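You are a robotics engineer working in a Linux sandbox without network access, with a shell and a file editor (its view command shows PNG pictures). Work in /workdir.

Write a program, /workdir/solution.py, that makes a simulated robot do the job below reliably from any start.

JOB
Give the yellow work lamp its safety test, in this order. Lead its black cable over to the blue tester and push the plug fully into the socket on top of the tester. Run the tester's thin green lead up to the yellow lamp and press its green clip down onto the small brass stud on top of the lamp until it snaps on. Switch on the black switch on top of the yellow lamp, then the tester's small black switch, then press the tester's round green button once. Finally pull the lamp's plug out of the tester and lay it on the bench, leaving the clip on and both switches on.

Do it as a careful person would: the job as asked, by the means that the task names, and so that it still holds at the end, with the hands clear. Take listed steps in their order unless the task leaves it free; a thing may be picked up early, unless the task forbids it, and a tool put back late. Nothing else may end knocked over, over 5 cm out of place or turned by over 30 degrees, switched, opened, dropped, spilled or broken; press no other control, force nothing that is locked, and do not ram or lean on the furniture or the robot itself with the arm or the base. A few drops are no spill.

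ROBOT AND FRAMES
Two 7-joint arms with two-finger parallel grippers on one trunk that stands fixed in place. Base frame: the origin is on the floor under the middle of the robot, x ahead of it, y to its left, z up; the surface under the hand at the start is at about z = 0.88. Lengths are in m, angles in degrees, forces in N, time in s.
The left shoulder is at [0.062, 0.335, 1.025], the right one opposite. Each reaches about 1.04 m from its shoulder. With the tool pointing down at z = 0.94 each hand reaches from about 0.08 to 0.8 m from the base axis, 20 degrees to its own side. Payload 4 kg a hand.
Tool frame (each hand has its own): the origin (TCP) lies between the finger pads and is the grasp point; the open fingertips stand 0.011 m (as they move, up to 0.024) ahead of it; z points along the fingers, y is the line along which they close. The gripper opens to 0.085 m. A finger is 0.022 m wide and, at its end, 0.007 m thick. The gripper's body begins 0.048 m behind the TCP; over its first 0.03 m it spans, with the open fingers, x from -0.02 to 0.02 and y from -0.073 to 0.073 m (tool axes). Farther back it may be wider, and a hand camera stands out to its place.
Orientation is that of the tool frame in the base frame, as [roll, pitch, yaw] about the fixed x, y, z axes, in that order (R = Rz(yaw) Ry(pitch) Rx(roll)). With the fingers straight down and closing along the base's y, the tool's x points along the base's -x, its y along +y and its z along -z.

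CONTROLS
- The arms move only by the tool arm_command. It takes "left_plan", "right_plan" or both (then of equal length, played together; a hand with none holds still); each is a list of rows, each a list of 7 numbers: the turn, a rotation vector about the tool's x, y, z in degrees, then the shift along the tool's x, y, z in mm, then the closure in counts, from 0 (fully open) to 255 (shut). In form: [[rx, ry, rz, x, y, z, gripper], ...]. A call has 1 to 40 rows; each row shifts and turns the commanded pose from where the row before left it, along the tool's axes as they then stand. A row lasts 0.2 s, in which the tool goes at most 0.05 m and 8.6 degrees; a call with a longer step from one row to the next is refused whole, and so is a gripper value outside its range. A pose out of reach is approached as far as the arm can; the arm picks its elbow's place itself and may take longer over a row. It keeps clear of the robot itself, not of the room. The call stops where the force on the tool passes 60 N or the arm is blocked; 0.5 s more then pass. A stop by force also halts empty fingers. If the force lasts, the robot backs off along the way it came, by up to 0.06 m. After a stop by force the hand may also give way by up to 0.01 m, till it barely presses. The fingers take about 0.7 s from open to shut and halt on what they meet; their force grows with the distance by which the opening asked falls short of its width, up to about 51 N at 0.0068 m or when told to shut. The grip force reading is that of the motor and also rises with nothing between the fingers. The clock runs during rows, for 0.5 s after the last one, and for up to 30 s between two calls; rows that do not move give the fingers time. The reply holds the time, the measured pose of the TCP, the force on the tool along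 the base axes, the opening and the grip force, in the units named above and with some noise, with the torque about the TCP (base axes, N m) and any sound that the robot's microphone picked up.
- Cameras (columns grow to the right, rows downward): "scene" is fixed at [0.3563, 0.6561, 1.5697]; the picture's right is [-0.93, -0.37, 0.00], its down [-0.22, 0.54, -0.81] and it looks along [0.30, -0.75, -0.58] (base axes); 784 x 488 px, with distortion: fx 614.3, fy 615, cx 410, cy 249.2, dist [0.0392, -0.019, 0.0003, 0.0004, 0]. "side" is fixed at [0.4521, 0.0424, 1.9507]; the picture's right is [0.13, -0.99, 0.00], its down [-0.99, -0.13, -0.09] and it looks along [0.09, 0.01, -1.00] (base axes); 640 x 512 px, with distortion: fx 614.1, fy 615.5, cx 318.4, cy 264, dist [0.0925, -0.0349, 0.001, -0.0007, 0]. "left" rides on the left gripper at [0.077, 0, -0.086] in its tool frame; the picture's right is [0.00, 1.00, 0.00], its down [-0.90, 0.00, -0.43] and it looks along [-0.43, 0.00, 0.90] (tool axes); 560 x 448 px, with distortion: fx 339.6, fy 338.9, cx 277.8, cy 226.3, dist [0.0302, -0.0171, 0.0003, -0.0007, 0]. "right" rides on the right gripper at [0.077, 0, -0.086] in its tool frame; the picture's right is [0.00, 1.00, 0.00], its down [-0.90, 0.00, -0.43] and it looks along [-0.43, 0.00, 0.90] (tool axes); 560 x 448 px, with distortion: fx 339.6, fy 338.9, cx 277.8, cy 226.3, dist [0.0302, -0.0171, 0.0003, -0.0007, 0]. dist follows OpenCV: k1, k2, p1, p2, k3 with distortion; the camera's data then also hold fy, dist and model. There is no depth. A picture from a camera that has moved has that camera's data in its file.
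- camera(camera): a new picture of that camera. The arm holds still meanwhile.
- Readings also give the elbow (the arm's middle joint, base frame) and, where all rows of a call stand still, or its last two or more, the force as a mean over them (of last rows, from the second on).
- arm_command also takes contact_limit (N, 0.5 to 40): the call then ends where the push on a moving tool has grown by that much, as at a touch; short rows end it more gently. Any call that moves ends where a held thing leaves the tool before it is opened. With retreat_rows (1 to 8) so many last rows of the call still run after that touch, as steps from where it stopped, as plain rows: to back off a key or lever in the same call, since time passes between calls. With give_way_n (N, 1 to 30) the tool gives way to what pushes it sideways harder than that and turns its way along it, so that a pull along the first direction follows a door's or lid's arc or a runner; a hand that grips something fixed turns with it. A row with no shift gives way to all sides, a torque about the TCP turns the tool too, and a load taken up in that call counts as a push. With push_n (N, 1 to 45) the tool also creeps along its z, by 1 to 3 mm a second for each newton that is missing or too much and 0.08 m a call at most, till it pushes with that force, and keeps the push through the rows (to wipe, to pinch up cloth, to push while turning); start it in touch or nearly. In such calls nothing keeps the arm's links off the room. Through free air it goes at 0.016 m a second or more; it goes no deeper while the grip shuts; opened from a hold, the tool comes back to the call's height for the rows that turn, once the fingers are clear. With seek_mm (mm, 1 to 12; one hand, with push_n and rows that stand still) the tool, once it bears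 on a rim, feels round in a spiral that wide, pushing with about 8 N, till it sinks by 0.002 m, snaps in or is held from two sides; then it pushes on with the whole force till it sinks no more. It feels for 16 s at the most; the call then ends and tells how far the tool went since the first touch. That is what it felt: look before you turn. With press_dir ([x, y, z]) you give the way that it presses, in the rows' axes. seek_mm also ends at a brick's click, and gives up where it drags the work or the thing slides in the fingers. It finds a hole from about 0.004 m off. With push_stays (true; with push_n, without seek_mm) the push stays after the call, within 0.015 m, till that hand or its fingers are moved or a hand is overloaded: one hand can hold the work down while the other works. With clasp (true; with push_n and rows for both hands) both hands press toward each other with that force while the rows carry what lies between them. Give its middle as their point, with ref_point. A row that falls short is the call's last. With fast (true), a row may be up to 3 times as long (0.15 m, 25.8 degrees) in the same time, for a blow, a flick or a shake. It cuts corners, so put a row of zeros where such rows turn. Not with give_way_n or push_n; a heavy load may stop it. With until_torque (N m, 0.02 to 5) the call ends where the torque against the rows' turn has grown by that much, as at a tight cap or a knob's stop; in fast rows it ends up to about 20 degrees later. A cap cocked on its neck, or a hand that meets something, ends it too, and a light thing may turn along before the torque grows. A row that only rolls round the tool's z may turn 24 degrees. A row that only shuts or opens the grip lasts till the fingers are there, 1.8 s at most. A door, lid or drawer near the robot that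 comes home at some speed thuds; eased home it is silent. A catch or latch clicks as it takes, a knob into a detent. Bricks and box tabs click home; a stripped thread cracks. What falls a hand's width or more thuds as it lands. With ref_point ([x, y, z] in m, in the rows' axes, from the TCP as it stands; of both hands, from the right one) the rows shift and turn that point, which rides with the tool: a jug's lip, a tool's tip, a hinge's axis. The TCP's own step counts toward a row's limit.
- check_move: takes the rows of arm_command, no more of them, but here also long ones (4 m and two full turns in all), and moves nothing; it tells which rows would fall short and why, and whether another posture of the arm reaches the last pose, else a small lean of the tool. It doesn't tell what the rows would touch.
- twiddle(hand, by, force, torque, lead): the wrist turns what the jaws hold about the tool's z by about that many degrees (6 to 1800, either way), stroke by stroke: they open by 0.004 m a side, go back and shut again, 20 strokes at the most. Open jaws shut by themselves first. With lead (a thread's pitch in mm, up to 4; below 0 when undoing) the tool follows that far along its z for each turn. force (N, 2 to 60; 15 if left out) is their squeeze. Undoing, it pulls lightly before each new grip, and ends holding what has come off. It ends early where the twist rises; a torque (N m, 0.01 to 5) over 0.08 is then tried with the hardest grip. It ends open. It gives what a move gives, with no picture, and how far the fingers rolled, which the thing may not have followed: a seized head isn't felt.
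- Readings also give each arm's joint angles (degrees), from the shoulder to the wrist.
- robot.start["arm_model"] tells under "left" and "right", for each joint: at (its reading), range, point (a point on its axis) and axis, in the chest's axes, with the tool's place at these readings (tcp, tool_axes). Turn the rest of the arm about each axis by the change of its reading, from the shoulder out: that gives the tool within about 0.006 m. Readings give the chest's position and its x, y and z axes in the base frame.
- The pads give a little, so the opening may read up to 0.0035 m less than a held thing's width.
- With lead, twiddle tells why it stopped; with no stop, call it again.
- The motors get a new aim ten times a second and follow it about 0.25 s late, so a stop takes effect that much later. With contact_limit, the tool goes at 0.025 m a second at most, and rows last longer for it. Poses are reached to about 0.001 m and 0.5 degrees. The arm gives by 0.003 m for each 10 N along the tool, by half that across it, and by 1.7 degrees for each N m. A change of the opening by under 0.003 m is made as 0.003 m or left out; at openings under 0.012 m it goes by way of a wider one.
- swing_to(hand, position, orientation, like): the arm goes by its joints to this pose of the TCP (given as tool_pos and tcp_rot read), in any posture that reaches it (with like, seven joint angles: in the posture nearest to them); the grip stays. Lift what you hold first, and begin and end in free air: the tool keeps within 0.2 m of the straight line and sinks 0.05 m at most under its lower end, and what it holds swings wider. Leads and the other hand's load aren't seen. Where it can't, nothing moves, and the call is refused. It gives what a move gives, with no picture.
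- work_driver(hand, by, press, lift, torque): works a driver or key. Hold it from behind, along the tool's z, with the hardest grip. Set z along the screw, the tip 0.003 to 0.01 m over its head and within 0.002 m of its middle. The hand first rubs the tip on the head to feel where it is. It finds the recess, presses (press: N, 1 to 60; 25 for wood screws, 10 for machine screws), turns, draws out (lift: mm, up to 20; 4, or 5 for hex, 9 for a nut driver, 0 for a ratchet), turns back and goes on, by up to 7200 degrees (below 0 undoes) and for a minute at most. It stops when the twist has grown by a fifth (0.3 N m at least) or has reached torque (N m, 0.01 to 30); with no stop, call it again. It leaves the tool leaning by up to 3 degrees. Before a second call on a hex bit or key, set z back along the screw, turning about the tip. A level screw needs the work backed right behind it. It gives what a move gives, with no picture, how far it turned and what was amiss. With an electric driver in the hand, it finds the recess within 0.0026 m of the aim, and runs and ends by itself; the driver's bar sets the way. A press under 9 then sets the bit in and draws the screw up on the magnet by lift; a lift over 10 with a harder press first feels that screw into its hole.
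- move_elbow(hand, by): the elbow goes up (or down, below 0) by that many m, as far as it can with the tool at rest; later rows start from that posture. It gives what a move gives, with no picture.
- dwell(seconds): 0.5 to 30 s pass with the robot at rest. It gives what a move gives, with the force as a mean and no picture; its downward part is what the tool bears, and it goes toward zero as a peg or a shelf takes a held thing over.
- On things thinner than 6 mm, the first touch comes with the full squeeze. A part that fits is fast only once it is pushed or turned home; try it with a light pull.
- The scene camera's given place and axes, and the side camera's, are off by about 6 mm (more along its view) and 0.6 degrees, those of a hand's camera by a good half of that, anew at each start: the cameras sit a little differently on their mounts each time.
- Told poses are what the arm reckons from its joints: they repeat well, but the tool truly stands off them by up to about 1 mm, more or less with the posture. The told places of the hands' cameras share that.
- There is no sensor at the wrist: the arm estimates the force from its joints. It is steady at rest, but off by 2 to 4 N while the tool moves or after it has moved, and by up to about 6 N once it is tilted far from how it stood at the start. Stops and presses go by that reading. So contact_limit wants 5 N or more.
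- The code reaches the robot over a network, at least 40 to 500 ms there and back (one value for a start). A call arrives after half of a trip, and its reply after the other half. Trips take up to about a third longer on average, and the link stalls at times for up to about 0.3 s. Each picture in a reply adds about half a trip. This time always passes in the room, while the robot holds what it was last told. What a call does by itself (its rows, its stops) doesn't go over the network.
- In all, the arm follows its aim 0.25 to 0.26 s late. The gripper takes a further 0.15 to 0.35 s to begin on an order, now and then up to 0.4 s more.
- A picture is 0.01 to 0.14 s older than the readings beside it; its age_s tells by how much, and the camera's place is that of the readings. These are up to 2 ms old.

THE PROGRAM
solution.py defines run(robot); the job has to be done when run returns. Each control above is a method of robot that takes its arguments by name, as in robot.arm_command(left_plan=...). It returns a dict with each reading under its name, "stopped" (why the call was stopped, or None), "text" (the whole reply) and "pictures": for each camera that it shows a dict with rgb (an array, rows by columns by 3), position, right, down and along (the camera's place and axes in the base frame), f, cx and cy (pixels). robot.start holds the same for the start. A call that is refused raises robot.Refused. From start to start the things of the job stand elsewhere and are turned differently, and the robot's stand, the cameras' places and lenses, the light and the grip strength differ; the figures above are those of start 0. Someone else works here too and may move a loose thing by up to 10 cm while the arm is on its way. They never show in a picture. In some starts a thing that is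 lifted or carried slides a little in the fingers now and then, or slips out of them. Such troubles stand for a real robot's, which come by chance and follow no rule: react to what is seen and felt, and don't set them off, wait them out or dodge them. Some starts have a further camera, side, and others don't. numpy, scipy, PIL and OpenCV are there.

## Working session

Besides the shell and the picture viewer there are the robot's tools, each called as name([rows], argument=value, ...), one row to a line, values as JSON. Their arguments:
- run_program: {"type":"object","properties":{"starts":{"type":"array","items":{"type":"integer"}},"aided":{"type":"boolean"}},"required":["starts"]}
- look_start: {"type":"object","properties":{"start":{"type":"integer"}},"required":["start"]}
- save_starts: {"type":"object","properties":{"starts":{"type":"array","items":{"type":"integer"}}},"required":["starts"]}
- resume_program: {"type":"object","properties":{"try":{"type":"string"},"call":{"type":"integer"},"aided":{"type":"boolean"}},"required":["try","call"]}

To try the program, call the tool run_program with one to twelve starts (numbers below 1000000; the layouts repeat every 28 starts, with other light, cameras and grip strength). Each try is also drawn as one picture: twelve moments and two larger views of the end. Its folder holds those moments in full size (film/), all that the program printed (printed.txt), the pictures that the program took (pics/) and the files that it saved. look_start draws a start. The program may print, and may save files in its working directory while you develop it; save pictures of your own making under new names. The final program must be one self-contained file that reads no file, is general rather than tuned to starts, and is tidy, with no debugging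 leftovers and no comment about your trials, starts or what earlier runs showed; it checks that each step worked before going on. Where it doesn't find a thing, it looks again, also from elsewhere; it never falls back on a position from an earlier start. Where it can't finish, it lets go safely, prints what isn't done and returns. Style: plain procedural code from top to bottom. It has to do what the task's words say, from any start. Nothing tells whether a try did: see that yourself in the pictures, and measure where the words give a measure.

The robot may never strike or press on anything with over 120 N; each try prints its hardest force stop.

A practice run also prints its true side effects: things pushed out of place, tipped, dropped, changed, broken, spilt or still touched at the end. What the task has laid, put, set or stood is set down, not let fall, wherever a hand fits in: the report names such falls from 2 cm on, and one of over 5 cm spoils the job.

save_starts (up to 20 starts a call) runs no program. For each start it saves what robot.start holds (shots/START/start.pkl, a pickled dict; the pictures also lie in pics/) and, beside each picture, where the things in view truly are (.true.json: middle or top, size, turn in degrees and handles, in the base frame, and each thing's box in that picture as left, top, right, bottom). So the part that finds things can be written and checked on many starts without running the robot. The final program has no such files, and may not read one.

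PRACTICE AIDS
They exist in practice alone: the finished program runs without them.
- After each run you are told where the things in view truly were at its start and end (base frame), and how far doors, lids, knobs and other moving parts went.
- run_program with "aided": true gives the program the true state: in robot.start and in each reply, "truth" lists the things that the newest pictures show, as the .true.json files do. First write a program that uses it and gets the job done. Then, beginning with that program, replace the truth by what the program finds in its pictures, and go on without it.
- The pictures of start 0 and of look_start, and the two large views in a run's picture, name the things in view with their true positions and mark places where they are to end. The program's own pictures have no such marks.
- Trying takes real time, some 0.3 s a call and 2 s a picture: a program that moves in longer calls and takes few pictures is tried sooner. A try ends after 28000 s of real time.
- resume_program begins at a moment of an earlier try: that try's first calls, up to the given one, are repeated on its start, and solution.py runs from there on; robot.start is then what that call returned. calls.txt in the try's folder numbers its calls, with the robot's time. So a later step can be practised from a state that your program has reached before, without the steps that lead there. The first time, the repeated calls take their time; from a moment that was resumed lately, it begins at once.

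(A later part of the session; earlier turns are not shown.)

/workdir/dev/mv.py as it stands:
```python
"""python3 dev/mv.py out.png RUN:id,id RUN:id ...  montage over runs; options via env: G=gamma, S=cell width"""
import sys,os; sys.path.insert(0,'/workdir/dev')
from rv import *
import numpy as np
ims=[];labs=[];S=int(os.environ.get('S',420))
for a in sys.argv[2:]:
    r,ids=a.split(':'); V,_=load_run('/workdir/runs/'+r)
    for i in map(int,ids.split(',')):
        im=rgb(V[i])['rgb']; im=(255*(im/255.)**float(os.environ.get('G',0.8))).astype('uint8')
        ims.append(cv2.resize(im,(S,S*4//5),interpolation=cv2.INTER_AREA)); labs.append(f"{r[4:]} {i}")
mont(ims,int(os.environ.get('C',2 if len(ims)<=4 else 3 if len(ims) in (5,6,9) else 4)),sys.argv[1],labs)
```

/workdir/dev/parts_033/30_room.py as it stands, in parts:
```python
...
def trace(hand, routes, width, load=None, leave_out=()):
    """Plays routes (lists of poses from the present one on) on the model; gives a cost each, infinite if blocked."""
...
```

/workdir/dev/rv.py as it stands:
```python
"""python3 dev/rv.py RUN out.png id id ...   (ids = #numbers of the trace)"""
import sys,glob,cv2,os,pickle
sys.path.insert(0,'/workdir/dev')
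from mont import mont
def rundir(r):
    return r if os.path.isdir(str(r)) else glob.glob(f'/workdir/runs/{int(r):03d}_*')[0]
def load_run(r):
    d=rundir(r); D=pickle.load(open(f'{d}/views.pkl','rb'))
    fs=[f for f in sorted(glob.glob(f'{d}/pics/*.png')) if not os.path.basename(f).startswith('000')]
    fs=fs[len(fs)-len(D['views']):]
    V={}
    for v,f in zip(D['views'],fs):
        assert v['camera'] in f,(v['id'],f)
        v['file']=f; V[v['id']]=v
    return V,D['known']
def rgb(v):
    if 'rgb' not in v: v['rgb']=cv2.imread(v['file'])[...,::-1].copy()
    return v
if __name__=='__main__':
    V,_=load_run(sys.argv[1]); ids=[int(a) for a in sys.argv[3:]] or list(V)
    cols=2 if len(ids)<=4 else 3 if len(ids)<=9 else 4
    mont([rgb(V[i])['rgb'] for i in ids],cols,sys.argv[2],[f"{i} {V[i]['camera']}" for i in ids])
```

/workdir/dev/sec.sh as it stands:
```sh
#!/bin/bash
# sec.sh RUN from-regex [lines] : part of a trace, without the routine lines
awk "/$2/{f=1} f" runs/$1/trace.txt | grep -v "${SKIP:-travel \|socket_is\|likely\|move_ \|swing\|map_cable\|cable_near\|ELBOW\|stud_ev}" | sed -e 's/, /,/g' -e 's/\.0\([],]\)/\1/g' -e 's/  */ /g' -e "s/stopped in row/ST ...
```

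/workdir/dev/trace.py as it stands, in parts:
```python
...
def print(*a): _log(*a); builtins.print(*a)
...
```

```bash
cd /workdir; cp -r dev/parts dev/parts_035; SKIP='travel \|socket_is\|likely\|move_ \|swing\|map_cable\|cable_near\|ELBOW\|stud_ev\|pose_in\| pic \|arm_c [LR] [0-9]*  \[.*w [0-9.]* $\| fit ' W=150 dev/sec.sh 035_start131 "find_loose plug" 230
```

```text
 31.9 find_loose plug
 48.4 best_find plug (v21,v24) [0.8,0.245,0.911] -> ([[793.1,241.4,911.1] [8.2,-1,73.5]],0.766) cpu 0.8
 48.4 find_loose -> True cpu 2.9
 48.4 take_hold plug (([[550.4,-194.4,989] [-0,0,90.2]],0),([[550.4,-194.4,989] [0,-0,-89.8]],4))
 48.4 plan_carry plug (([[550.4,-194.4,989] [-0,0,90.2]],0),([[550.4,-194.4,989] [0,-0,-89.8]],4)) -> ((left,[[0,7.8,13.5] [-180,-30,-90]],0.036),(lef
 56.2 close_on left plug [[0,7.8,13.5] [-180,-30,-90]] 0.036
 56.2 spread_cable left plug [[787.5,242.5,926.2] [-179.1,-21.8,-17]] 0.036
 58.4 #27 arm_c L 6 {'contact_limit': 6} [775.1,245.9,958.8] [-178.7,-21.7,-16.9] F [-0.8,1.1,1.6] w 0.0 
 60.1 spread_cable -> None
 62.3 #29 arm_c L 8 {'contact_limit': 12} [787.3,243,925.8] [-179.2,-21.7,-17.2] F [-0.8,0,0] w 0.0585 
 64.3 close_on -> True
 64.3 take_hold -> left cpu 4.2
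 64.3 insert_plug left
 64.3 best_goal left plug (([[550.4,-194.4,989] [-0,0,90.2]],0),([[550.4,-194.4,989] [0,-0,-89.8]],4)) -> [[550.4,-194.4,989] [-0,0,90.2]]
 66.2 lead_round_lamp left [[550.4,-194.4,989] [-0,0,90.2]]
 69.1 lead_round_lamp -> None
 69.1 bring_in_low left [[550.4,-194.4,989] [-0,0,90.2]]
 74.2 check_hold left plug (v35)
 74.2 check_hold -> False
 79.8 #36 arm_c L 13 {'contact_limit': 15} [544.8,-191.2,1026.8] [-179.4,-29.8,0.2] F [2.1,4.8,-0.9] w 0.0361 
 79.8 bring_in_low -> True
 83.6 check_hold left plug (v39,v38)
 83.6 check_hold -> False
 87.2 push_plug_home left
 89.6 #43 arm_c L 14 {'contact_limit': 8} [545,-195.1,1016.4] [179.9,-30.4,0] F [3.2,0,0.4] w 0.0361 ['STOP 9 (left hand): the force on the tool chang
 97.0 #44 arm_c L 7 {'push_n': 15,'seek_mm': 6} [544.4,-194.1,1015.2] [178.2,-31.5,0.8] F [0.7,-1.2,0.1] w 0.0361 ['the left tool went since the first
 99.0 #45 arm_c L 7 {'push_n': 25} [543.5,-193.7,1012] [177.7,-32.3,1.1] F [-7.1,5.2,22.7] w 0.0361 
 101.1 #46 arm_c L 7 {'push_n': 45} [542.8,-193.7,1009.3] [177.6,-33.5,1.1] F [-12.1,9.2,42.4] w 0.0361 
 103.6 #47 arm_c L 7 [542,-193.9,1008] [177.5,-34.1,1.2] F [-2.5,0.9,0.3] w 0.0361 ['STOP 7 (left hand): the arm was blocked; the comma']
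 105.3 #48 arm_c L 5 {'push_n': 2} [542.1,-193.8,1008.1] [177.4,-34,1.2] F [-4.3,2,1.7] w 0.0361 
 108.8 push_plug_home -> True
 108.8 insert_plug -> True cpu 1.4
 108.8 press_on_plug
 124.2 #57 arm_c R 12 {'contact_limit': 10} [547.3,-192.8,1037.8] [-179.8,0.2,15] F [-2.3,0.5,4.6] w 0.0 ['STOP 6 (right hand): the force on the tool 
 126.2 #58 arm_c R 7 {'push_n': 25} [542.9,-189.6,1033.6] [-179.2,0.6,15.3] F [-14.9,3,23.2] w 0.0 
 127.7 #59 arm_c R 7 {'push_n': 45} [540.1,-188.6,1032.5] [-178.2,0.9,15.6] F [-5.7,-2.5,4.9] w 0.0095 ['STOP 5 (right hand): the force on the tool pa
 129.3 #60 arm_c R 5 {'push_n': 2} [541.5,-186.2,1030.2] [-178.5,0.2,15.7] F [-1.4,-1.2,2.8] w 0.0 
 131.0 press_on_plug -> None cpu 1.2
 131.0 press_on_plug
 136.9 #66 arm_c R 12 {'contact_limit': 10} [550.5,-193.4,1030.5] [-180,-0.2,15.3] F [-0.4,0.4,0.9] w 0.0 ['STOP 7 (right hand): the force on the tool
 138.9 #67 arm_c R 7 {'push_n': 25} [550.7,-193.6,1030.2] [179.9,-0.5,14.8] F [-5.6,-2.7,24.8] w 0.0 
 141.0 #68 arm_c R 7 {'push_n': 45} [550.5,-194.7,1029.8] [179.8,-1,14.8] F [-9.5,-3.4,46] w 0.0 
 144.7 #70 arm_c R 5 {'push_n': 2} [550.6,-193.5,1030.5] [179.9,-0.1,14.7] F [-1.6,-0.8,2.7] w 0.0 
 146.3 press_on_plug -> None
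 146.3 unplug (([[550.4,-194.4,989] [-0,0,90.2]],0),([[550.4,-194.4,989] [0,-0,-89.8]],4))
 146.3 take_hold plug ()
 146.3 plan_carry plug () -> ((right,[[0,2.2,12.5] [180,-10,-90]],0.036),(right,[[0,4.9,13.4] [180,-20,-90]],0.036),(right,[[0,11.2,12.5] [180,-10,-90
 157.3 close_on right plug [[0,2.2,12.5] [180,-10,-90]] 0.036
 157.3 spread_cable right plug [[548.1,-194.3,1005.9] [-179.9,-9.7,1.8]] 0.036
 159.6 #80 arm_c R 7 {'contact_limit': 6} [543,-194.8,1035.1] [-179.9,-9.6,1.7] F [-1,-0.7,0.1] w 0.0 
 161.3 spread_cable -> None
 163.1 #82 arm_c R 7 {'contact_limit': 12} [545,-189,1024.1] [-179,-9.8,2.1] F [-2.9,0.5,3.1] w 0.0599 ['STOP 6 (right hand): the force on the tool ch
 165.8 close_on -> False
 165.8 take_hold -> None cpu 2.8
 165.8 find_loose plug
 175.9 best_find plug (v87,v90) [0.55,-0.194,0.993] -> ([[647.5,-210.7,952.2] [81.3,-5.6,1.2]],0.453) cpu 10.7
 175.9 find_loose -> True cpu 11.8
 175.9 take_hold plug ()
 175.9 plan_carry plug () -> ((right,[[0,4.9,13.4] [180,-20,-90]],0.036),(right,[[0,2.2,12.5] [180,10,90]],0.036),(right,[[0,4.9,13.4] [180,20,90]],0.
 200.0 close_on right plug [[0,4.9,13.4] [180,-20,-90]] 0.036
 200.0 spread_cable right plug [[545.5,-194.4,1006.2] [180,-20,0.2]] 0.036
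 202.2 #98 arm_c R 6 {'contact_limit': 6} [532.6,-193.6,1038.7] [179.7,-19.7,0.4] F [-3.1,-0.6,1.3] w 0.0 ['STOP 6 (right hand): the force on the tool
 203.9 spread_cable -> None
 206.3 #100 arm_c R 9 {'contact_limit': 12} [546.1,-194.8,1005.8] [-180,-20,0.1] F [-2.5,-0.4,0.3] w 0.0588 
 208.2 close_on -> True
 208.2 take_hold -> right cpu 2.4
 208.2 pull_plug right
 212.5 pull_plug -> True
 212.5 check_hold right plug (v104)
 212.5 check_hold -> True
 212.5 lay_down right plug (([[550.4,-194.4,989] [-0,0,90.2]],0),([[550.4,-194.4,989] [0,-0,-89.8]],4))
 212.5 best_goal right plug (([[390.2,-85,897.5] [0,-90,0]],11.340),([[390.2,-85,897.5] [45,-90,0]],10.438),([[390.2,-85,897.5] [90,-90,0]],10.338)..2
 223.1 #107 arm_c R 17 {'contact_limit': 6} [748.5,-86.9,925] [-180,-19.8,45.1] F [-1.8,0.6,1] w 0.0361 ['STOP 10 (right hand): the force on the tool 
 227.9 lay_down -> None cpu 3.4
 227.9 find_loose plug
 233.7 best_find plug (v112,v115) [0.751,-0.084,0.912] -> ([[724.2,-140.7,902.2] [-47.3,2.8,157.7]],0.497) cpu 10.4
 249.5 best_find plug (v117,v119) [0.724,-0.141,0.902] -> ([[724.4,-140.8,903.6] [-47.8,2.8,157.9]],0.533) cpu 4.0
 265.2 best_find plug (v117,v119,v122..4) [0.724,-0.141,0.904] -> ([[724.5,-140.4,902.8] [-45.3,3.2,157.6]],0.544) cpu 7.4
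 265.2 find_loose -> True cpu 24.5
 265.2 unplug -> True cpu 45.0
 265.2 find_loose plug
 278.1 best_find plug (v126,v128) [0.724,-0.14,0.903] -> ([[724.4,-140.5,903.5] [-45.2,2.6,158.2]],0.577) cpu 10.8
 302.2 best_find plug (v126,v128,v131..4) [0.724,-0.14,0.904] -> ([[724.4,-140.5,903.1] [-45.1,2.8,157.9]],0.541) cpu 6.9
 302.2 find_loose -> True cpu 19.8
 302.2 take_hold plug (([[550.4,-194.4,989] [-0,0,90.2]],0),([[550.4,-194.4,989] [0,-0,-89.8]],4))
 302.2 plan_carry plug (([[550.4,-194.4,989] [-0,0,90.2]],0),([[550.4,-194.4,989] [0,-0,-89.8]],4)) -> ((right,[[-0,-2.2,12.5] [180,10,-90]],0.036),(r
 316.9 close_on right plug [[-0,-2.2,12.5] [180,10,-90]] 0.036
 316.9 spread_cable right plug [[721,-147.5,913.3] [176.8,-35,69.7]] 0.036
 319.1 #137 arm_c R 6 {'contact_limit': 6} [713.1,-162,937.3] [176.5,-35.1,69.8] F [-2,-0.5,1] w 0.0 
 320.5 spread_cable -> None
 322.7 #139 arm_c R 8 {'contact_limit': 12} [720.9,-147.6,913.3] [176.7,-35,69.7] F [-1.5,-1.5,3.7] w 0.0585 
 324.8 #140 arm_c R 1 [720.5,-146.4,915.7] [176.6,-35.1,69.9] F [-3.1,-0.8,3] w 0.03 ['STOP 1 (right hand): the held thing left the tool;']
 327.9 close_on -> False
 327.9 take_hold -> None cpu 5.0
 327.9 find_loose plug
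 333.8 best_find plug (v144,v147) [0.724,-0.141,0.903] -> ([[719.1,-140.9,900.9] [-68.2,3.5,100.1]],0.512) cpu 11.3
 356.0 best_find plug (v144,v147,v150..4) [0.719,-0.141,0.901] -> ([[716.2,-140.4,899.1] [-91.2,0,99.6]],0.505) cpu 7.2
 356.0 find_loose -> True cpu 20.3
 356.0 take_hold plug (([[550.4,-194.4,989] [-0,0,90.2]],0),([[550.4,-194.4,989] [0,-0,-89.8]],4))
 356.0 plan_carry plug (([[550.4,-194.4,989] [-0,0,90.2]],0),([[550.4,-194.4,989] [0,-0,-89.8]],4)) -> ((left,[[-0,-27.3,9.4] [-180,60,-90]],0.036),(l
 379.5 close_on left plug [[-0,-27.3,9.4] [-180,60,-90]] 0.036
 379.5 close_on -> False
 379.5 take_hold -> None cpu 4.9
 379.5 find_loose plug
 392.4 best_find plug (v160,v162) [0.716,-0.14,0.899] -> ([[721.4,-145.1,905.7] [-69,8.3,105.6]],0.484) cpu 11.2
 416.1 best_find plug (v160,v162,v165..4) [0.721,-0.145,0.906] -> ([[718.8,-147.7,901.6] [-89.8,9.9,106.8]],0.446) cpu 6.6
 416.1 find_loose -> True cpu 20.4
 416.1 take_hold plug (([[550.4,-194.4,989] [-0,0,90.2]],0),([[550.4,-194.4,989] [0,-0,-89.8]],4))
 416.1 plan_carry plug (([[550.4,-194.4,989] [-0,0,90.2]],0),([[550.4,-194.4,989] [0,-0,-89.8]],4)) -> ((left,[[-0,-27.3,9.4] [-180,60,-90]],0.036),(l
 437.3 close_on left plug [[-0,-27.3,9.4] [-180,60,-90]] 0.036
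 437.3 close_on -> False
 437.3 take_hold -> None cpu 4.1
 437.3 find_loose plug
 449.9 best_find plug (v175,v177) [0.719,-0.148,0.902] -> ([[718.7,-146.1,912.9] [72.7,7.6,-80.5]],0.415) cpu 7.9
 469.1 best_find plug (v175,v177,v180..4) [0.719,-0.146,0.913] -> ([[716.7,-148.3,902.8] [-90.3,13.3,103.4]],0.496) cpu 6.8
 469.1 find_loose -> True cpu 17.5
 469.1 take_hold plug (([[550.4,-194.4,989] [-0,0,90.2]],0),([[550.4,-194.4,989] [0,-0,-89.8]],4))
 469.1 plan_carry plug (([[550.4,-194.4,989] [-0,0,90.2]],0),([[550.4,-194.4,989] [0,-0,-89.8]],4)) -> ((left,[[-0,-27.3,9.4] [-180,60,-90]],0.036),(l
 502.6 close_on left plug [[-0,-27.3,9.4] [-180,60,-90]] 0.036
 502.6 close_on -> False
 502.6 take_hold -> None cpu 4.8
 502.6 find_loose plug
 517.4 best_find plug (v192,v194) [0.717,-0.148,0.903] -> ([[714.1,-149,904.8] [90.8,-20.9,-82.5]],0.500) cpu 8.4
 538.4 best_find plug (v192,v194,v197..4) [0.714,-0.149,0.905] -> ([[714,-149,904.6] [-89.6,21.1,97.8]],0.478) cpu 7.3
 538.4 find_loose -> True cpu 18.4
 538.4 take_hold plug (([[550.4,-194.4,989] [-0,0,90.2]],0),([[550.4,-194.4,989] [0,-0,-89.8]],4))
 538.4 plan_carry plug (([[550.4,-194.4,989] [-0,0,90.2]],0),([[550.4,-194.4,989] [0,-0,-89.8]],4)) -> ((left,[[-0,-29.5,6.7] [-180,-70,90]],0.036),(l
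 561.5 close_on left plug [[-0,-29.5,6.7] [-180,-70,90]] 0.036
 561.5 close_on -> False
 561.5 take_hold -> None cpu 5.3
 561.5 find_loose plug
 574.8 best_find plug (v207,v209) [0.714,-0.149,0.905] -> ([[672.9,-113.7,993.6] [-136.1,-71.9,-16.5]],0.366) cpu 10.1
 574.8 survey 0.000
 595.3 #214 arm_c LR 12 [450.1,230.3,1190.2] [-179.9,-15,79.9] F [1.2,-0.1,0] w 0.0848 
 598.8 #217 arm_c LR 12 [450.2,200.2,1211] [-179.9,-9.9,0] F [0.6,1.1,-0.3] w 0.0848 
 601.2 #220 arm_c LR 6 [500.6,190.1,1250.5] [180,-34.7,-29.8] F [-0.2,-1.9,0] w 0.0848 
 603.4 #223 arm_c LR 5 [450.3,250.7,1270.5] [-179.7,-51.9,-10.2] F [-0.6,-2.2,1.6] w 0.0848 
 605.3 #226 arm_c LR 4 [420.4,360.7,1270.7] [179.9,-35,0] F [-0.9,-0.8,1.6] w 0.0848 
 605.3 find_lamp (v212,v213,v215..10)
 605.3 find_lamp -> True
 605.3 survey -> None cpu 1.1
 620.0 best_find plug (v229,v232) [0.725,-0.155,0.898] -> ([[716.2,-165.1,900.8] [-18.2,70.8,158.2]],0.458) cpu 7.2
 637.7 best_find plug (v229,v232,v235..4) [0.716,-0.165,0.901] -> ([[716.3,-168.9,916.6] [140.6,20.8,68.1]],0.374) cpu 7.3
 658.8 best_find plug (v240,v243) [0.72,0.13,0.911] -> ([[614.2,21.7,902.4] [78.6,2,-0.3]],0.407) cpu 10.4
 675.4 best_find plug (v245,v247) [0.62,-0.28,0.898] -> ([[716.4,-164.1,901.6] [-3,69.7,171.9]],0.556) cpu 10.6
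 692.9 best_find plug (v249,v252) [0.716,-0.164,0.902] -> ([[720.3,-164,921.5] [114.9,12,-94.1]],0.416) cpu 7.9
 712.0 best_find plug (v249,v252,v255..4) [0.72,-0.164,0.921] -> ([[715.4,-166.4,920.9] [130.4,42.8,52.3]],0.300) cpu 7.4
 712.0 survey 0.050
 734.9 #263 arm_c LR 12 [500.6,230.6,1190] [-179.8,-15.2,79.8] F [1.7,-0.2,1.5] w 0.0848 
 738.4 #266 arm_c LR 12 [500.4,200.6,1210.1] [-179.9,-10,-0.2] F [0,0.6,0.2] w 0.0848 
 740.7 #269 arm_c LR 6 [550.3,190.5,1250.1] [-179.9,-34.8,-30.1] F [-1.1,0.5,0.1] w 0.0848 
 743.3 #272 arm_c LR 5 [500.6,250.6,1270.6] [-179.8,-52,-10.3] F [-0.8,-0.6,1.8] w 0.0848 
 745.4 #275 arm_c LR 5 [420.7,360.4,1271.6] [-179.6,-34.8,-0.4] F [0.2,-0.4,1.9] w 0.0848 
 745.4 find_lamp (v261,v262,v264..10)
 745.4 find_lamp -> True
 745.4 survey -> None cpu 1.7
 760.2 best_find plug (v278,v281) [0.725,-0.155,0.898] -> ([[713.8,-167.4,907.9] [-95.1,-21.8,-92.8]],0.406) cpu 7.1
 778.1 best_find plug (v278,v281,v284..4) [0.714,-0.167,0.908] -> ([[716.3,-168.6,921.7] [139.8,-1.5,-113.6]],0.311) cpu 7.0
 808.0 best_find plug (v291,v294) [0.715,0.13,0.911] -> ([[613.9,20.2,893.7] [32.7,17.2,-20.9]],0.449) cpu 9.7
 825.4 best_find plug (v296,v299) [0.614,0.02,0.894] -> ([[631.3,13.8,926.1] [47.9,-77.3,-140.2]],0.348) cpu 4.0
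 840.7 best_find plug (v296,v299,v302..4) [0.631,0.014,0.926] -> ([[634.7,6.8,946.8] [77.9,-17.6,94.8]],0.184) cpu 1.2
 852.2 best_find plug (v307,v309) [0.62,-0.28,0.898] -> ([[715.3,-164.8,903.1] [-6.7,73.8,168.5]],0.557) cpu 10.9
 870.1 best_find plug (v311,v314) [0.715,-0.165,0.903] -> ([[720.3,-163.9,922.2] [115.7,12.1,-92.9]],0.434) cpu 7.8
 889.4 best_find plug (v311,v314,v317..4) [0.72,-0.164,0.922] -> ([[716.2,-164.5,901.7] [-6.3,70.6,169.6]],0.450) cpu 6.9
 889.4 find_loose -> True cpu 140.9
 889.4 take_hold plug (([[550.4,-194.4,989] [-0,0,90.2]],0),([[550.4,-194.4,989] [0,-0,-89.8]],4))
 889.4 plan_carry plug (([[550.4,-194.4,989] [-0,0,90.2]],0),([[550.4,-194.4,989] [0,-0,-89.8]],4)) -> ((right,[[-22.4,0,18.8] [180,50,180]],0.040),(r
 902.6 close_on right plug [[-22.4,0,18.8] [180,50,180]] 0.040
 906.3 #323 arm_c R 14 {'contact_limit': 12} [705.9,-165.1,928.4] [-177.8,-20.8,-5] F [-3.7,0.1,0.2] w 0.0619 
 908.3 close_on -> True
 908.3 take_hold -> right cpu 3.4
 908.3 insert_plug right
 908.3 best_goal right plug (([[550.4,-194.4,989] [-0,0,90.2]],0),([[550.4,-194.4,989] [0,-0,-89.8]],4)) -> None
 910.1 lead_round_lamp right [[550.4,-194.4,989] [-0,0,90.2]]
 910.1 lead_round_lamp -> None
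 910.1 insert_plug -> False
 910.1 put_away right plug (([[550.4,-194.4,989] [-0,0,90.2]],0),([[550.4,-194.4,989] [0,-0,-89.8]],4))
 910.1 lay_down right plug (([[550.4,-194.4,989] [-0,0,90.2]],0),([[550.4,-194.4,989] [0,-0,-89.8]],4))
 910.1 best_goal right plug (([[390.2,-85,897.5] [0,-90,0]],11.340),([[390.2,-85,897.5] [45,-90,0]],10.438),([[390.2,-85,897.5] [90,-90,0]],10.338)..1
 922.0 #328 arm_c R 12 {'contact_limit': 6} [571.4,95.3,920.6] [-180,-39.9,0] F [-2.9,-1.8,3.3] w 0.04 ['STOP 9 (right hand): the force on the tool ch
 926.9 lay_down -> None cpu 3.3
 926.9 survey
 938.4 #337 arm_c LR 12 [448.7,230,1191.2] [179.9,-15.2,80] F [1.4,0.3,1.3] w 0.0848 
 941.9 #340 arm_c LR 12 [449.4,200.2,1210.5] [-179.8,-10.2,-0.2] F [0.7,0.1,0] w 0.0848 
 944.2 #343 arm_c LR 6 [499.3,190.5,1251] [-179.6,-34.6,-30.3] F [-1.5,-1.5,-0.4] w 0.0848 
 946.4 #346 arm_c LR 5 [448.7,250.8,1271.6] [-179.8,-52,-10.4] F [-1.3,-1.5,0.8] w 0.0848 
 948.3 #349 arm_c LR 4 [419.1,360.8,1270.9] [-179.6,-35.1,-0.4] F [0,-0.9,1.6] w 0.0848 
 948.3 find_lamp (v335,v336,v338..10)
 948.3 find_lamp -> True
 948.3 survey -> None cpu 1.1
 948.3 put_away -> None cpu 4.3
 948.3 find_loose plug
 957.1 best_find plug (v352,v354) [0.59,0.095,0.898] -> ([[533.4,64.6,907] [-141.2,47.9,-51]],0.774) cpu 1.2
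 963.7 best_find plug (v356,v358) [0.533,0.065,0.907] -> ([[533.9,64.6,907.9] [-140.5,48.3,-49.9]],0.949) cpu 0.6
 963.7 find_loose -> True cpu 3.9
 963.7 take_hold plug (([[550.4,-194.4,989] [-0,0,90.2]],0),([[550.4,-194.4,989] [0,-0,-89.8]],4))
 963.7 plan_carry plug (([[550.4,-194.4,989] [-0,0,90.2]],0),([[550.4,-194.4,989] [0,-0,-89.8]],4)) -> ((right,[[-25.3,0,-14.6] [0,-60,180]],0.040),(r
 984.0 close_on right plug [[-25.3,0,-14.6] [0,-60,180]] 0.040
 984.0 spread_cable right plug [[522.1,65.4,933.8] [155.1,4.1,95.8]] 0.040
 986.5 #365 arm_c R 8 {'contact_limit': 6} [512.6,65,951.9] [155.1,4.2,95.7] F [-2.5,-1.2,0.4] w 0.0 
 988.1 spread_cable -> None
 990.0 #367 arm_c R 6 {'contact_limit': 12} [521.8,65.1,933.3] [155.1,4.2,95.7] F [-2,0.6,0.1] w 0.0619 
 991.9 close_on -> True
 991.9 take_hold -> right cpu 4.9
 991.9 insert_plug right
 991.9 best_goal right plug (([[550.4,-194.4,989] [-0,0,90.2]],0),([[550.4,-194.4,989] [0,-0,-89.8]],4)) -> None
 993.4 #369 arm_c R 6 [509,65.6,983.3] [155,4.1,95.8] F [-2.6,-1.1,1.1] w 0.0249 ['STOP 5 (right hand): the held thing left the tool;']
 993.4 insert_plug -> False
 993.4 put_away right plug (([[550.4,-194.4,989] [-0,0,90.2]],0),([[550.4,-194.4,989] [0,-0,-89.8]],4))
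 993.4 lay_down right plug (([[550.4,-194.4,989] [-0,0,90.2]],0),([[550.4,-194.4,989] [0,-0,-89.8]],4))
 993.4 best_goal right plug (([[390.2,-85,897.5] [0,-90,0]],11.340),([[390.2,-85,897.5] [45,-90,0]],10.438),([[390.2,-85,897.5] [90,-90,0]],10.338)..1
1004.2 lay_down -> None cpu 3.2
1004.2 survey
1012.2 #377 arm_c LR 12 [450.1,229.3,1189.2] [-179.8,-15.5,79.9] F [2.2,0.6,1.3] w 0.0848 
1015.7 #380 arm_c LR 12 [449.6,199.9,1209.9] [-179.8,-10.3,-0.1] F [1.3,-0.7,-0.2] w 0.0848 
1018.3 #383 arm_c LR 6 [499.8,189.8,1250.4] [-179.7,-34.9,-30] F [-1.5,-1.3,-0.4] w 0.0848 
1020.5 #386 arm_c LR 5 [449.3,249.6,1270.3] [-179.4,-52.1,-10.6] F [-1.1,-2.3,1.5] w 0.0848 
1022.5 #389 arm_c LR 4 [419.8,359.9,1270.3] [-179.7,-35,-0.1] F [-0.8,-0.5,1.3] w 0.0848 
1022.5 find_lamp (v375,v376,v378..10)
1022.5 find_lamp -> True
1022.5 survey -> None cpu 1.2
1022.5 put_away -> None cpu 4.4
1022.5 find_loose plug
1033.7 best_find plug (v392,v394) [0.55,0.045,0.911] -> ([[542.9,51,900.9] [-148.7,1.5,-73.9]],0.733) cpu 0.6
1033.7 find_loose -> True cpu 2.9
1033.7 take_hold plug (([[550.4,-194.4,989] [-0,0,90.2]],0),([[550.4,-194.4,989] [0,-0,-89.8]],4))
1033.7 plan_carry plug (([[550.4,-194.4,989] [-0,0,90.2]],0),([[550.4,-194.4,989] [0,-0,-89.8]],4)) -> ((left,[[-14.6,-41.1,-7.4] [-61.5,-9.8,-72.5]],
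1045.1 close_on left plug [[-14.6,-41.1,-7.4] [-61.5,-9.8,-72.5]] 0.010
1045.1 close_on -> False
1045.1 take_hold -> None cpu 3.5
```

View /workdir/runs/035_start131/film.png

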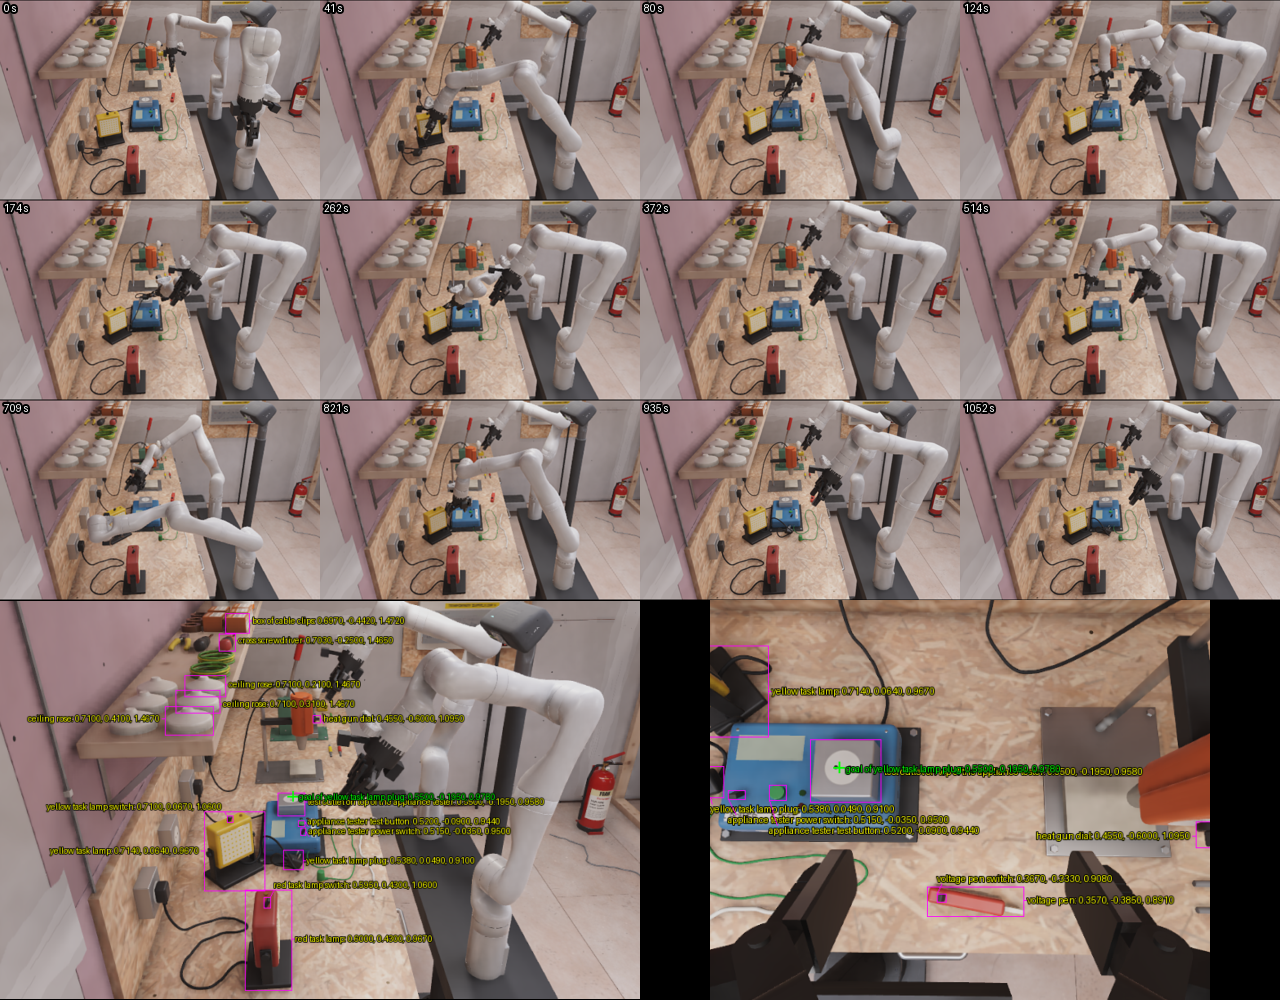

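```bash
cd /workdir; grep " pic " runs/035_start131/trace.txt | sed -n 12,32p | cut -c1-60 | tr '\n' ';'; sed -n '/bring_in_low left/,/push_plug_home left/p' runs/035_start131/trace.txt | head -30 | cut -c1-210; python3 dev/mv.py /tmp/a.png 035_start131:21,24,26,35,38,39
```

```text
  48.4    #24 pic left;  56.2      #26 pic left;  74.2      #35 pic left;  83.6    #38 pic right;  83.6    #39 pic left; 108.8  #51 pic left; 108.8  #52 pic right; 131.0  #62 pic left; 131.0  #63 pic right; 146.3  #72 pic left; 146.3  #73 pic right; 157.3        #79 pic right; 169.5      #87 pic right; 175.9      #90 pic right; 200.0        #97 pic right; 212.5    #104 pic right; 229.7      #112 pic right; 233.7      #115 pic right; 246.7      #117 pic right; 249.5      #119 pic right; 261.7      #122 pic right;  69.1    bring_in_low left [[550.4, -194.4, 989.0] [-0.0, 0.0, 90.2]]
  72.9      #33 arm_c L 14  [542.4, -83.4, 1013.9] [-179.9, -29.8, 0.2] q [68, 35, 29, 75, 6, 53, -49] F [0.2, 1.4, -0.7] w 0.0361 
  74.2      #34 move_ L 0  [542.6, -83.4, 1014.7] [-180.0, -29.8, 0.2] q [63, 34, 20, 75, 14, 53, -54] F [0.4, 1.9, -1.1] w 0.0361 
  74.2      travel left [[542.3, -84.4, 1014.4] [180.0, -30.0, 0.2]] [[-0.002, 0.0, 0.019, 0.028]] -> True
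  74.2      #35 pic left
  74.2      check_hold left plug (v35)
  74.2        fit (v35) [[542.6, -83.4, 1014.7] [180.0, -29.8, 0.2]] (10,6,3..4) -> ([[543.0, -83.8, 1014.1] [179.9, -29.3, 0.2]],0.259)
  74.2        fit (v35) [[542.6, -83.4, 1014.7] [180.0, -29.8, 0.2]] -> ([[543.8, -84.2, 1015.8] [179.9, -27.6, 0.2]],0.260)
  74.2      check_hold -> False
  79.8      #36 arm_c L 13 {'contact_limit': 15} [544.8, -191.2, 1026.8] [-179.4, -29.8, 0.2] q [65, 47, 19, 47, 11, 70, -56] F [2.1, 4.8, -0.9] w 0.0361 
  79.8    bring_in_low -> True
  83.6    #37 arm_c R 13  [552.3, -317.7, 1145.3] [-179.7, -50.1, 89.7] q [-33, 34, -16, 63, -39, 100, 106] F [-2.7, -0.1, -0.7] w 0.0851 
  83.6    travel right [[552.5, -317.6, 1145.4] [180.0, -50.0, 90.0]] None -> True
  83.6    #38 pic right
  83.6    #39 pic left
  83.6    check_hold left plug (v39,v38)
  83.6      fit (v39,v38) [[543.3, -193.1, 1027.3] [-179.8, -29.8, 0.2]] (10,6,3..4) -> ([[543.5, -193.4, 1027.4] [-179.9, -29.7, 0.1]],0.272)
  83.6      fit (v39,v38) [[543.3, -193.1, 1027.3] [-179.8, -29.8, 0.2]] -> ([[543.7, -193.0, 1029.5] [-179.8, -33.2, 0.2]],0.226)
  83.6    check_hold -> False
  85.2    #40 arm_c L 2  [543.2, -193.6, 1025.7] [-179.8, -29.8, 0.1] q [65, 47, 19, 47, 11, 70, -56] F [0.6, 1.4, 0.4] w 0.0361 
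  86.2    #41 arm_c L 2  [542.3, -193.6, 1026.9] [179.8, -30.3, 0.4] q [65, 46, 19, 48, 11, 68, -57] F [1.5, 2.5, 1.4] w 0.0361 
  87.2    #42 arm_c L 2  [542.8, -194.3, 1026.2] [-179.9, -30.1, 0.1] q [65, 47, 19, 48, 11, 69, -56] F [1.2, 1.3, 0.0] w 0.0361 
  87.2    push_plug_home left
```

View /tmp/a.png

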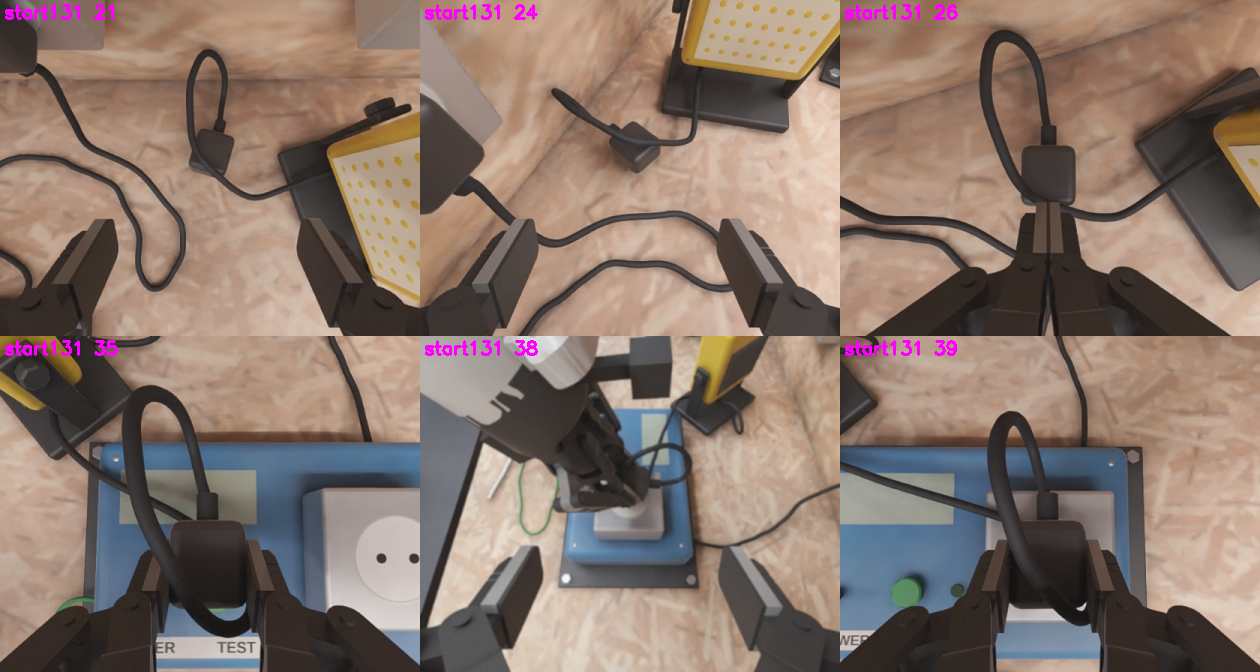

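```bash
cd /workdir; cat > dev/story.py <<'EOF'
import sys,re
for d in sys.argv[1:]:
    try: T=open(d+'/trace.txt').read().split('\n')
    except: continue
    out=[]
    for i,l in enumerate(T):
        m=re.search(r'close_on (\w+) (\w+) (\[\[.*?\]\]) ([\d.]+)',l)
        if m: out.append(f"| {float(l.split()[0]):.0f} {m[2]} {m[1][0]}{m[4][3:]}")
        if 'close_on -> False' in l: out.append('miss')
        if 'take_hold -> None' in l and '-> ()' in T[i-1]: out.append('NOPLAN')
        m=re.search(r"'push_n': (\d+)(.*?)\}",l)
        if m and m[1]!='2': out.append(('s' if 'seek' in m[2] else '')+m[1]+('*' if 'snap' in l else ''))
        if 'held thing' in l: out.append('SLIP')
        if 'blocked' in l: out.append('BLK')
        if 'force on the tool pa' in l: out.append('FORCE')
        if re.search(r'\d +(lay_down|press_on_plug|unplug|switch_on|run_test)( [^-]|$)',l): out.append(re.search(r'[a-z_]+',l)[0][:8])
        if l.startswith('Not done'): out.append('NOT DONE'); break
    print(d[5:],'L%d'%(int(d.split('start')[1])%28),T[-2].split()[0] if T[-2][:1]==' ' else '',' '.join(out))
EOF
python3 dev/story.py runs/035*; echo; for d in runs/0[123]*; do n=${d##*start}; [ $((n%28)) = 19 -o $((n%28)) = 15 ] && python3 dev/story.py $d; done
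```

```text
035_start115 L3 580.3 | 72 plug r36 25 45 press_on 25 45 press_on 25 45 unplug | 168 plug r36 lay_down | 220 plug r36 25 45 press_on 25 45 press_on 25 45 unplug | 309 plug r36 lay_down | 372 plug l40 25 45* | 434 clip l22 18* switch_o switch_o run_test unplug | 531 plug r36 lay_down
035_start117 L5 270.0 | 60 plug r36 25 45* | 127 clip l22 18 30* switch_o switch_o run_test unplug | 223 plug r36 lay_down
035_start118 L6 267.1 | 49 plug l40 25 45 BLK press_on 25 45* | 133 clip l22 18 30* switch_o switch_o run_test unplug | 223 plug r36 lay_down
035_start119 L7 353.4 | 56 plug l36 s15 25 45* | 133 clip l22 miss | 163 clip l22 18 30* switch_o switch_o run_test unplug | 255 plug r36 lay_down
035_start120 L8 260.3 | 52 plug l40 25 45* BLK | 120 clip l22 18 30* switch_o switch_o run_test unplug | 214 plug r36 lay_down
035_start121 L9 286.5 | 56 plug l36 25* | 136 clip l22 18 30* switch_o switch_o run_test unplug | 239 plug r36 lay_down
035_start122 L10 280.5 | 56 plug r36 25 45* | 129 clip l22 18 30* switch_o switch_o run_test unplug | 230 plug r36 lay_down
035_start123 L11 322.3 | 54 plug r40 25 45* | 117 clip l22 18 30* switch_o switch_o run_test unplug | 219 plug r36 lay_down
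035_start127 L15 365.7 | 51 plug l10 lay_down | 134 plug r36 25 45 press_on 25* | 221 clip l22 18 30* switch_o switch_o run_test unplug | 311 plug r36 lay_down
035_start128 L16 289.7 | 58 plug l36 s15 25 45* BLK | 131 clip l22 18 30* switch_o switch_o run_test unplug | 226 plug r36 lay_down
035_start131 L19  | 56 plug l36 s15 25 45 BLK press_on 25 45 FORCE press_on 25 45 unplug | 157 plug r36 miss | 200 plug r36 lay_down | 317 plug r36 SLIP miss | 380 plug l36 miss | 437 plug l36 miss | 503 plug l36 miss | 562 plug l36 miss | 903 plug r40 lay_down | 984 plug r40 SLIP lay_down | 1045 plug l10 miss NOT DONE
035_start132 L20 500.0 | 65 plug r10 miss | 97 plug l10 lay_down | 168 plug r36 lay_down | 235 plug r40 s15 25 45 press_on 25 45* FORCE | 346 clip r22 18 30* switch_o switch_o run_test unplug | 448 plug r36 lay_down

013_start15 L15  NOPLAN NOPLAN NOPLAN NOPLAN NOPLAN NOPLAN NOPLAN NOT DONE
013_start19 L19  25 45 BLK NOT DONE
016_start15 L15 586.1 miss miss miss miss SLIP miss 25 45 BLK press_on 25 45* lay_down 18* switch_o switch_o run_test unplug lay_down NOT DONE
016_start19 L19 153.5 25 45* BLK 18 30 s20* switch_o NOT DONE
017_start19 L19 282.9 | 53 plug l36 25 45* BLK | 133 clip l22 18 30 s20* switch_o switch_o run_test unplug | 234 plug r36 lay_down
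018_start19 L19 114.2 | 52 plug l36 25 45* NOT DONE
028_start43 L15 268.8 | 50 plug l10 lay_down | 115 plug r36 25* | 187 clip r22 miss | 230 clip r22 18 30* switch_o NOT DONE
028_start47 L19 355.5 | 46 plug l36 25 45* | 112 clip l22 18 30 s20* switch_o switch_o run_test unplug | 206 plug r36 lay_down
029_start71 L15 671.5 | 60 plug l10 lay_down | 164 plug r36 s15 25 45* | 257 clip l22 18 30* switch_o switch_o run_test unplug | 374 plug r36 lay_down
029_start75 L19  | 66 plug l36 25 45 BLK press_on 25 45 press_on 25 45 unplug | 176 plug r36 lay_down | 644 plug r10 lay_down | 1030 plug r36 SLIP miss | 1071 plug r40 25 45* | 1161 clip l22 18* switch_o switch_o run_test unplug | 1294 plug r36 lay_down
035_start127 L15 365.7 | 51 plug l10 lay_down | 134 plug r36 25 45 press_on 25* | 221 clip l22 18 30* switch_o switch_o run_test unplug | 311 plug r36 lay_down
035_start131 L19  | 56 plug l36 s15 25 45 BLK press_on 25 45 FORCE press_on 25 45 unplug | 157 plug r36 miss | 200 plug r36 lay_down | 317 plug r36 SLIP miss | 380 plug l36 miss | 437 plug l36 miss | 503 plug l36 miss | 562 plug l36 miss | 903 plug r40 lay_down | 984 plug r40 SLIP lay_down | 1045 plug l10 miss NOT DONE
```

```bash
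cd /workdir; python3 dev/mv.py /tmp/a.png 035_start131:51,52,87,112,117,144
```

```text
(no output)
```

View /tmp/a.png

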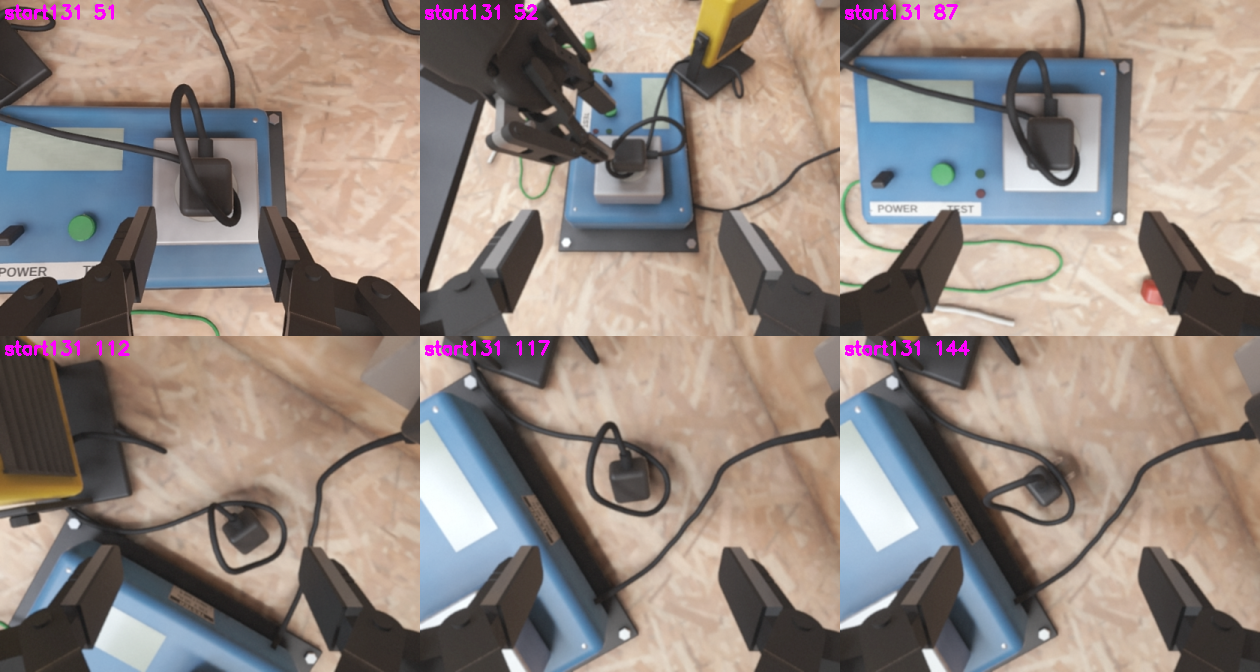

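```bash
cd /workdir; grep -E " pic |close_on [lr]|push_plug_home [lr]|lay_down [lr]" runs/035_start115/trace.txt | sed -n 11,70p | sed -E 's/ +/ /g' | cut -c1-32 | tr '\n' ';'; for d in runs/0[123]*; do n=${d##*start}; [ $((n%28)) = 3 ] && python3 dev/story.py $d; done
```

```text
 44.0 #21 pic left; 47.3 #23 pic left; 72.1 close_on right plug [[-0.0; 72.1 #28 pic right; 86.4 #34 pic right; 96.7 #37 pic left; 96.7 #38 pic right; 98.4 push_plug_home right; 112.8 #47 pic left; 112.8 #48 pic right; 136.2 #60 pic left; 136.2 #61 pic right; 154.3 #72 pic left; 154.3 #73 pic right; 167.6 close_on right plug [[0.0; 167.6 #80 pic right; 179.6 #87 pic right; 179.6 lay_down right plug (([[5; 198.8 #95 pic right; 204.5 #98 pic right; 208.0 #100 pic right; 210.9 #102 pic right; 220.3 close_on right plug [[0.0; 220.3 #104 pic right; 233.2 #111 pic right; 243.5 #114 pic left; 243.5 #115 pic right; 246.3 push_plug_home right; 261.6 #126 pic left; 261.6 #127 pic right; 281.9 #137 pic left; 281.9 #138 pic right; 297.5 #147 pic left; 297.5 #148 pic right; 308.9 close_on right plug [[0.0; 308.9 #154 pic right; 321.2 #161 pic right; 321.2 lay_down right plug (([[5; 339.9 #169 pic right; 346.2 #172 pic right; 350.6 #174 pic right; 357.4 #177 pic right; 371.7 close_on left plug [[18.8; 371.7 #180 pic left; 382.9 #185 pic left; 392.3 #189 pic right; 392.3 #190 pic left; 394.0 push_plug_home left; 406.3 #198 pic left; 406.3 #199 pic right; 417.4 #205 pic left; 420.9 #207 pic left; 425.1 #210 pic left; 433.7 close_on left clip [[-2.3; 433.7 #212 pic left; 444.2 #217 pic left; 446.3 #219 pic left; 456.6 #226 pic left; 466.0 #228 pic left; 477.6 #234 pic left;013_start3 L3  25 45 press_on 25* BLK BLK FORCE lay_down lay_down NOPLAN NOPLAN NOPLAN NOT DONE
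016_start3 L3 234.3 25 45* 18 30* switch_o switch_o run_test unplug lay_down
031_start59 L3 279.3 | 68 plug r36 25 45* | 132 clip l22 18 30* switch_o switch_o run_test unplug | 231 plug r36 lay_down
035_start115 L3 580.3 | 72 plug r36 25 45 press_on 25 45 press_on 25 45 unplug | 168 plug r36 lay_down | 220 plug r36 25 45 press_on 25 45 press_on 25 45 unplug | 309 plug r36 lay_down | 372 plug l40 25 45* | 434 clip l22 18* switch_o switch_o run_test unplug | 531 plug r36 lay_down
```

```bash
cd /workdir; python3 dev/mv.py /tmp/a.png 035_start115:21,34,38,48,95,104,111,127,169
```

```text
(no output)
```

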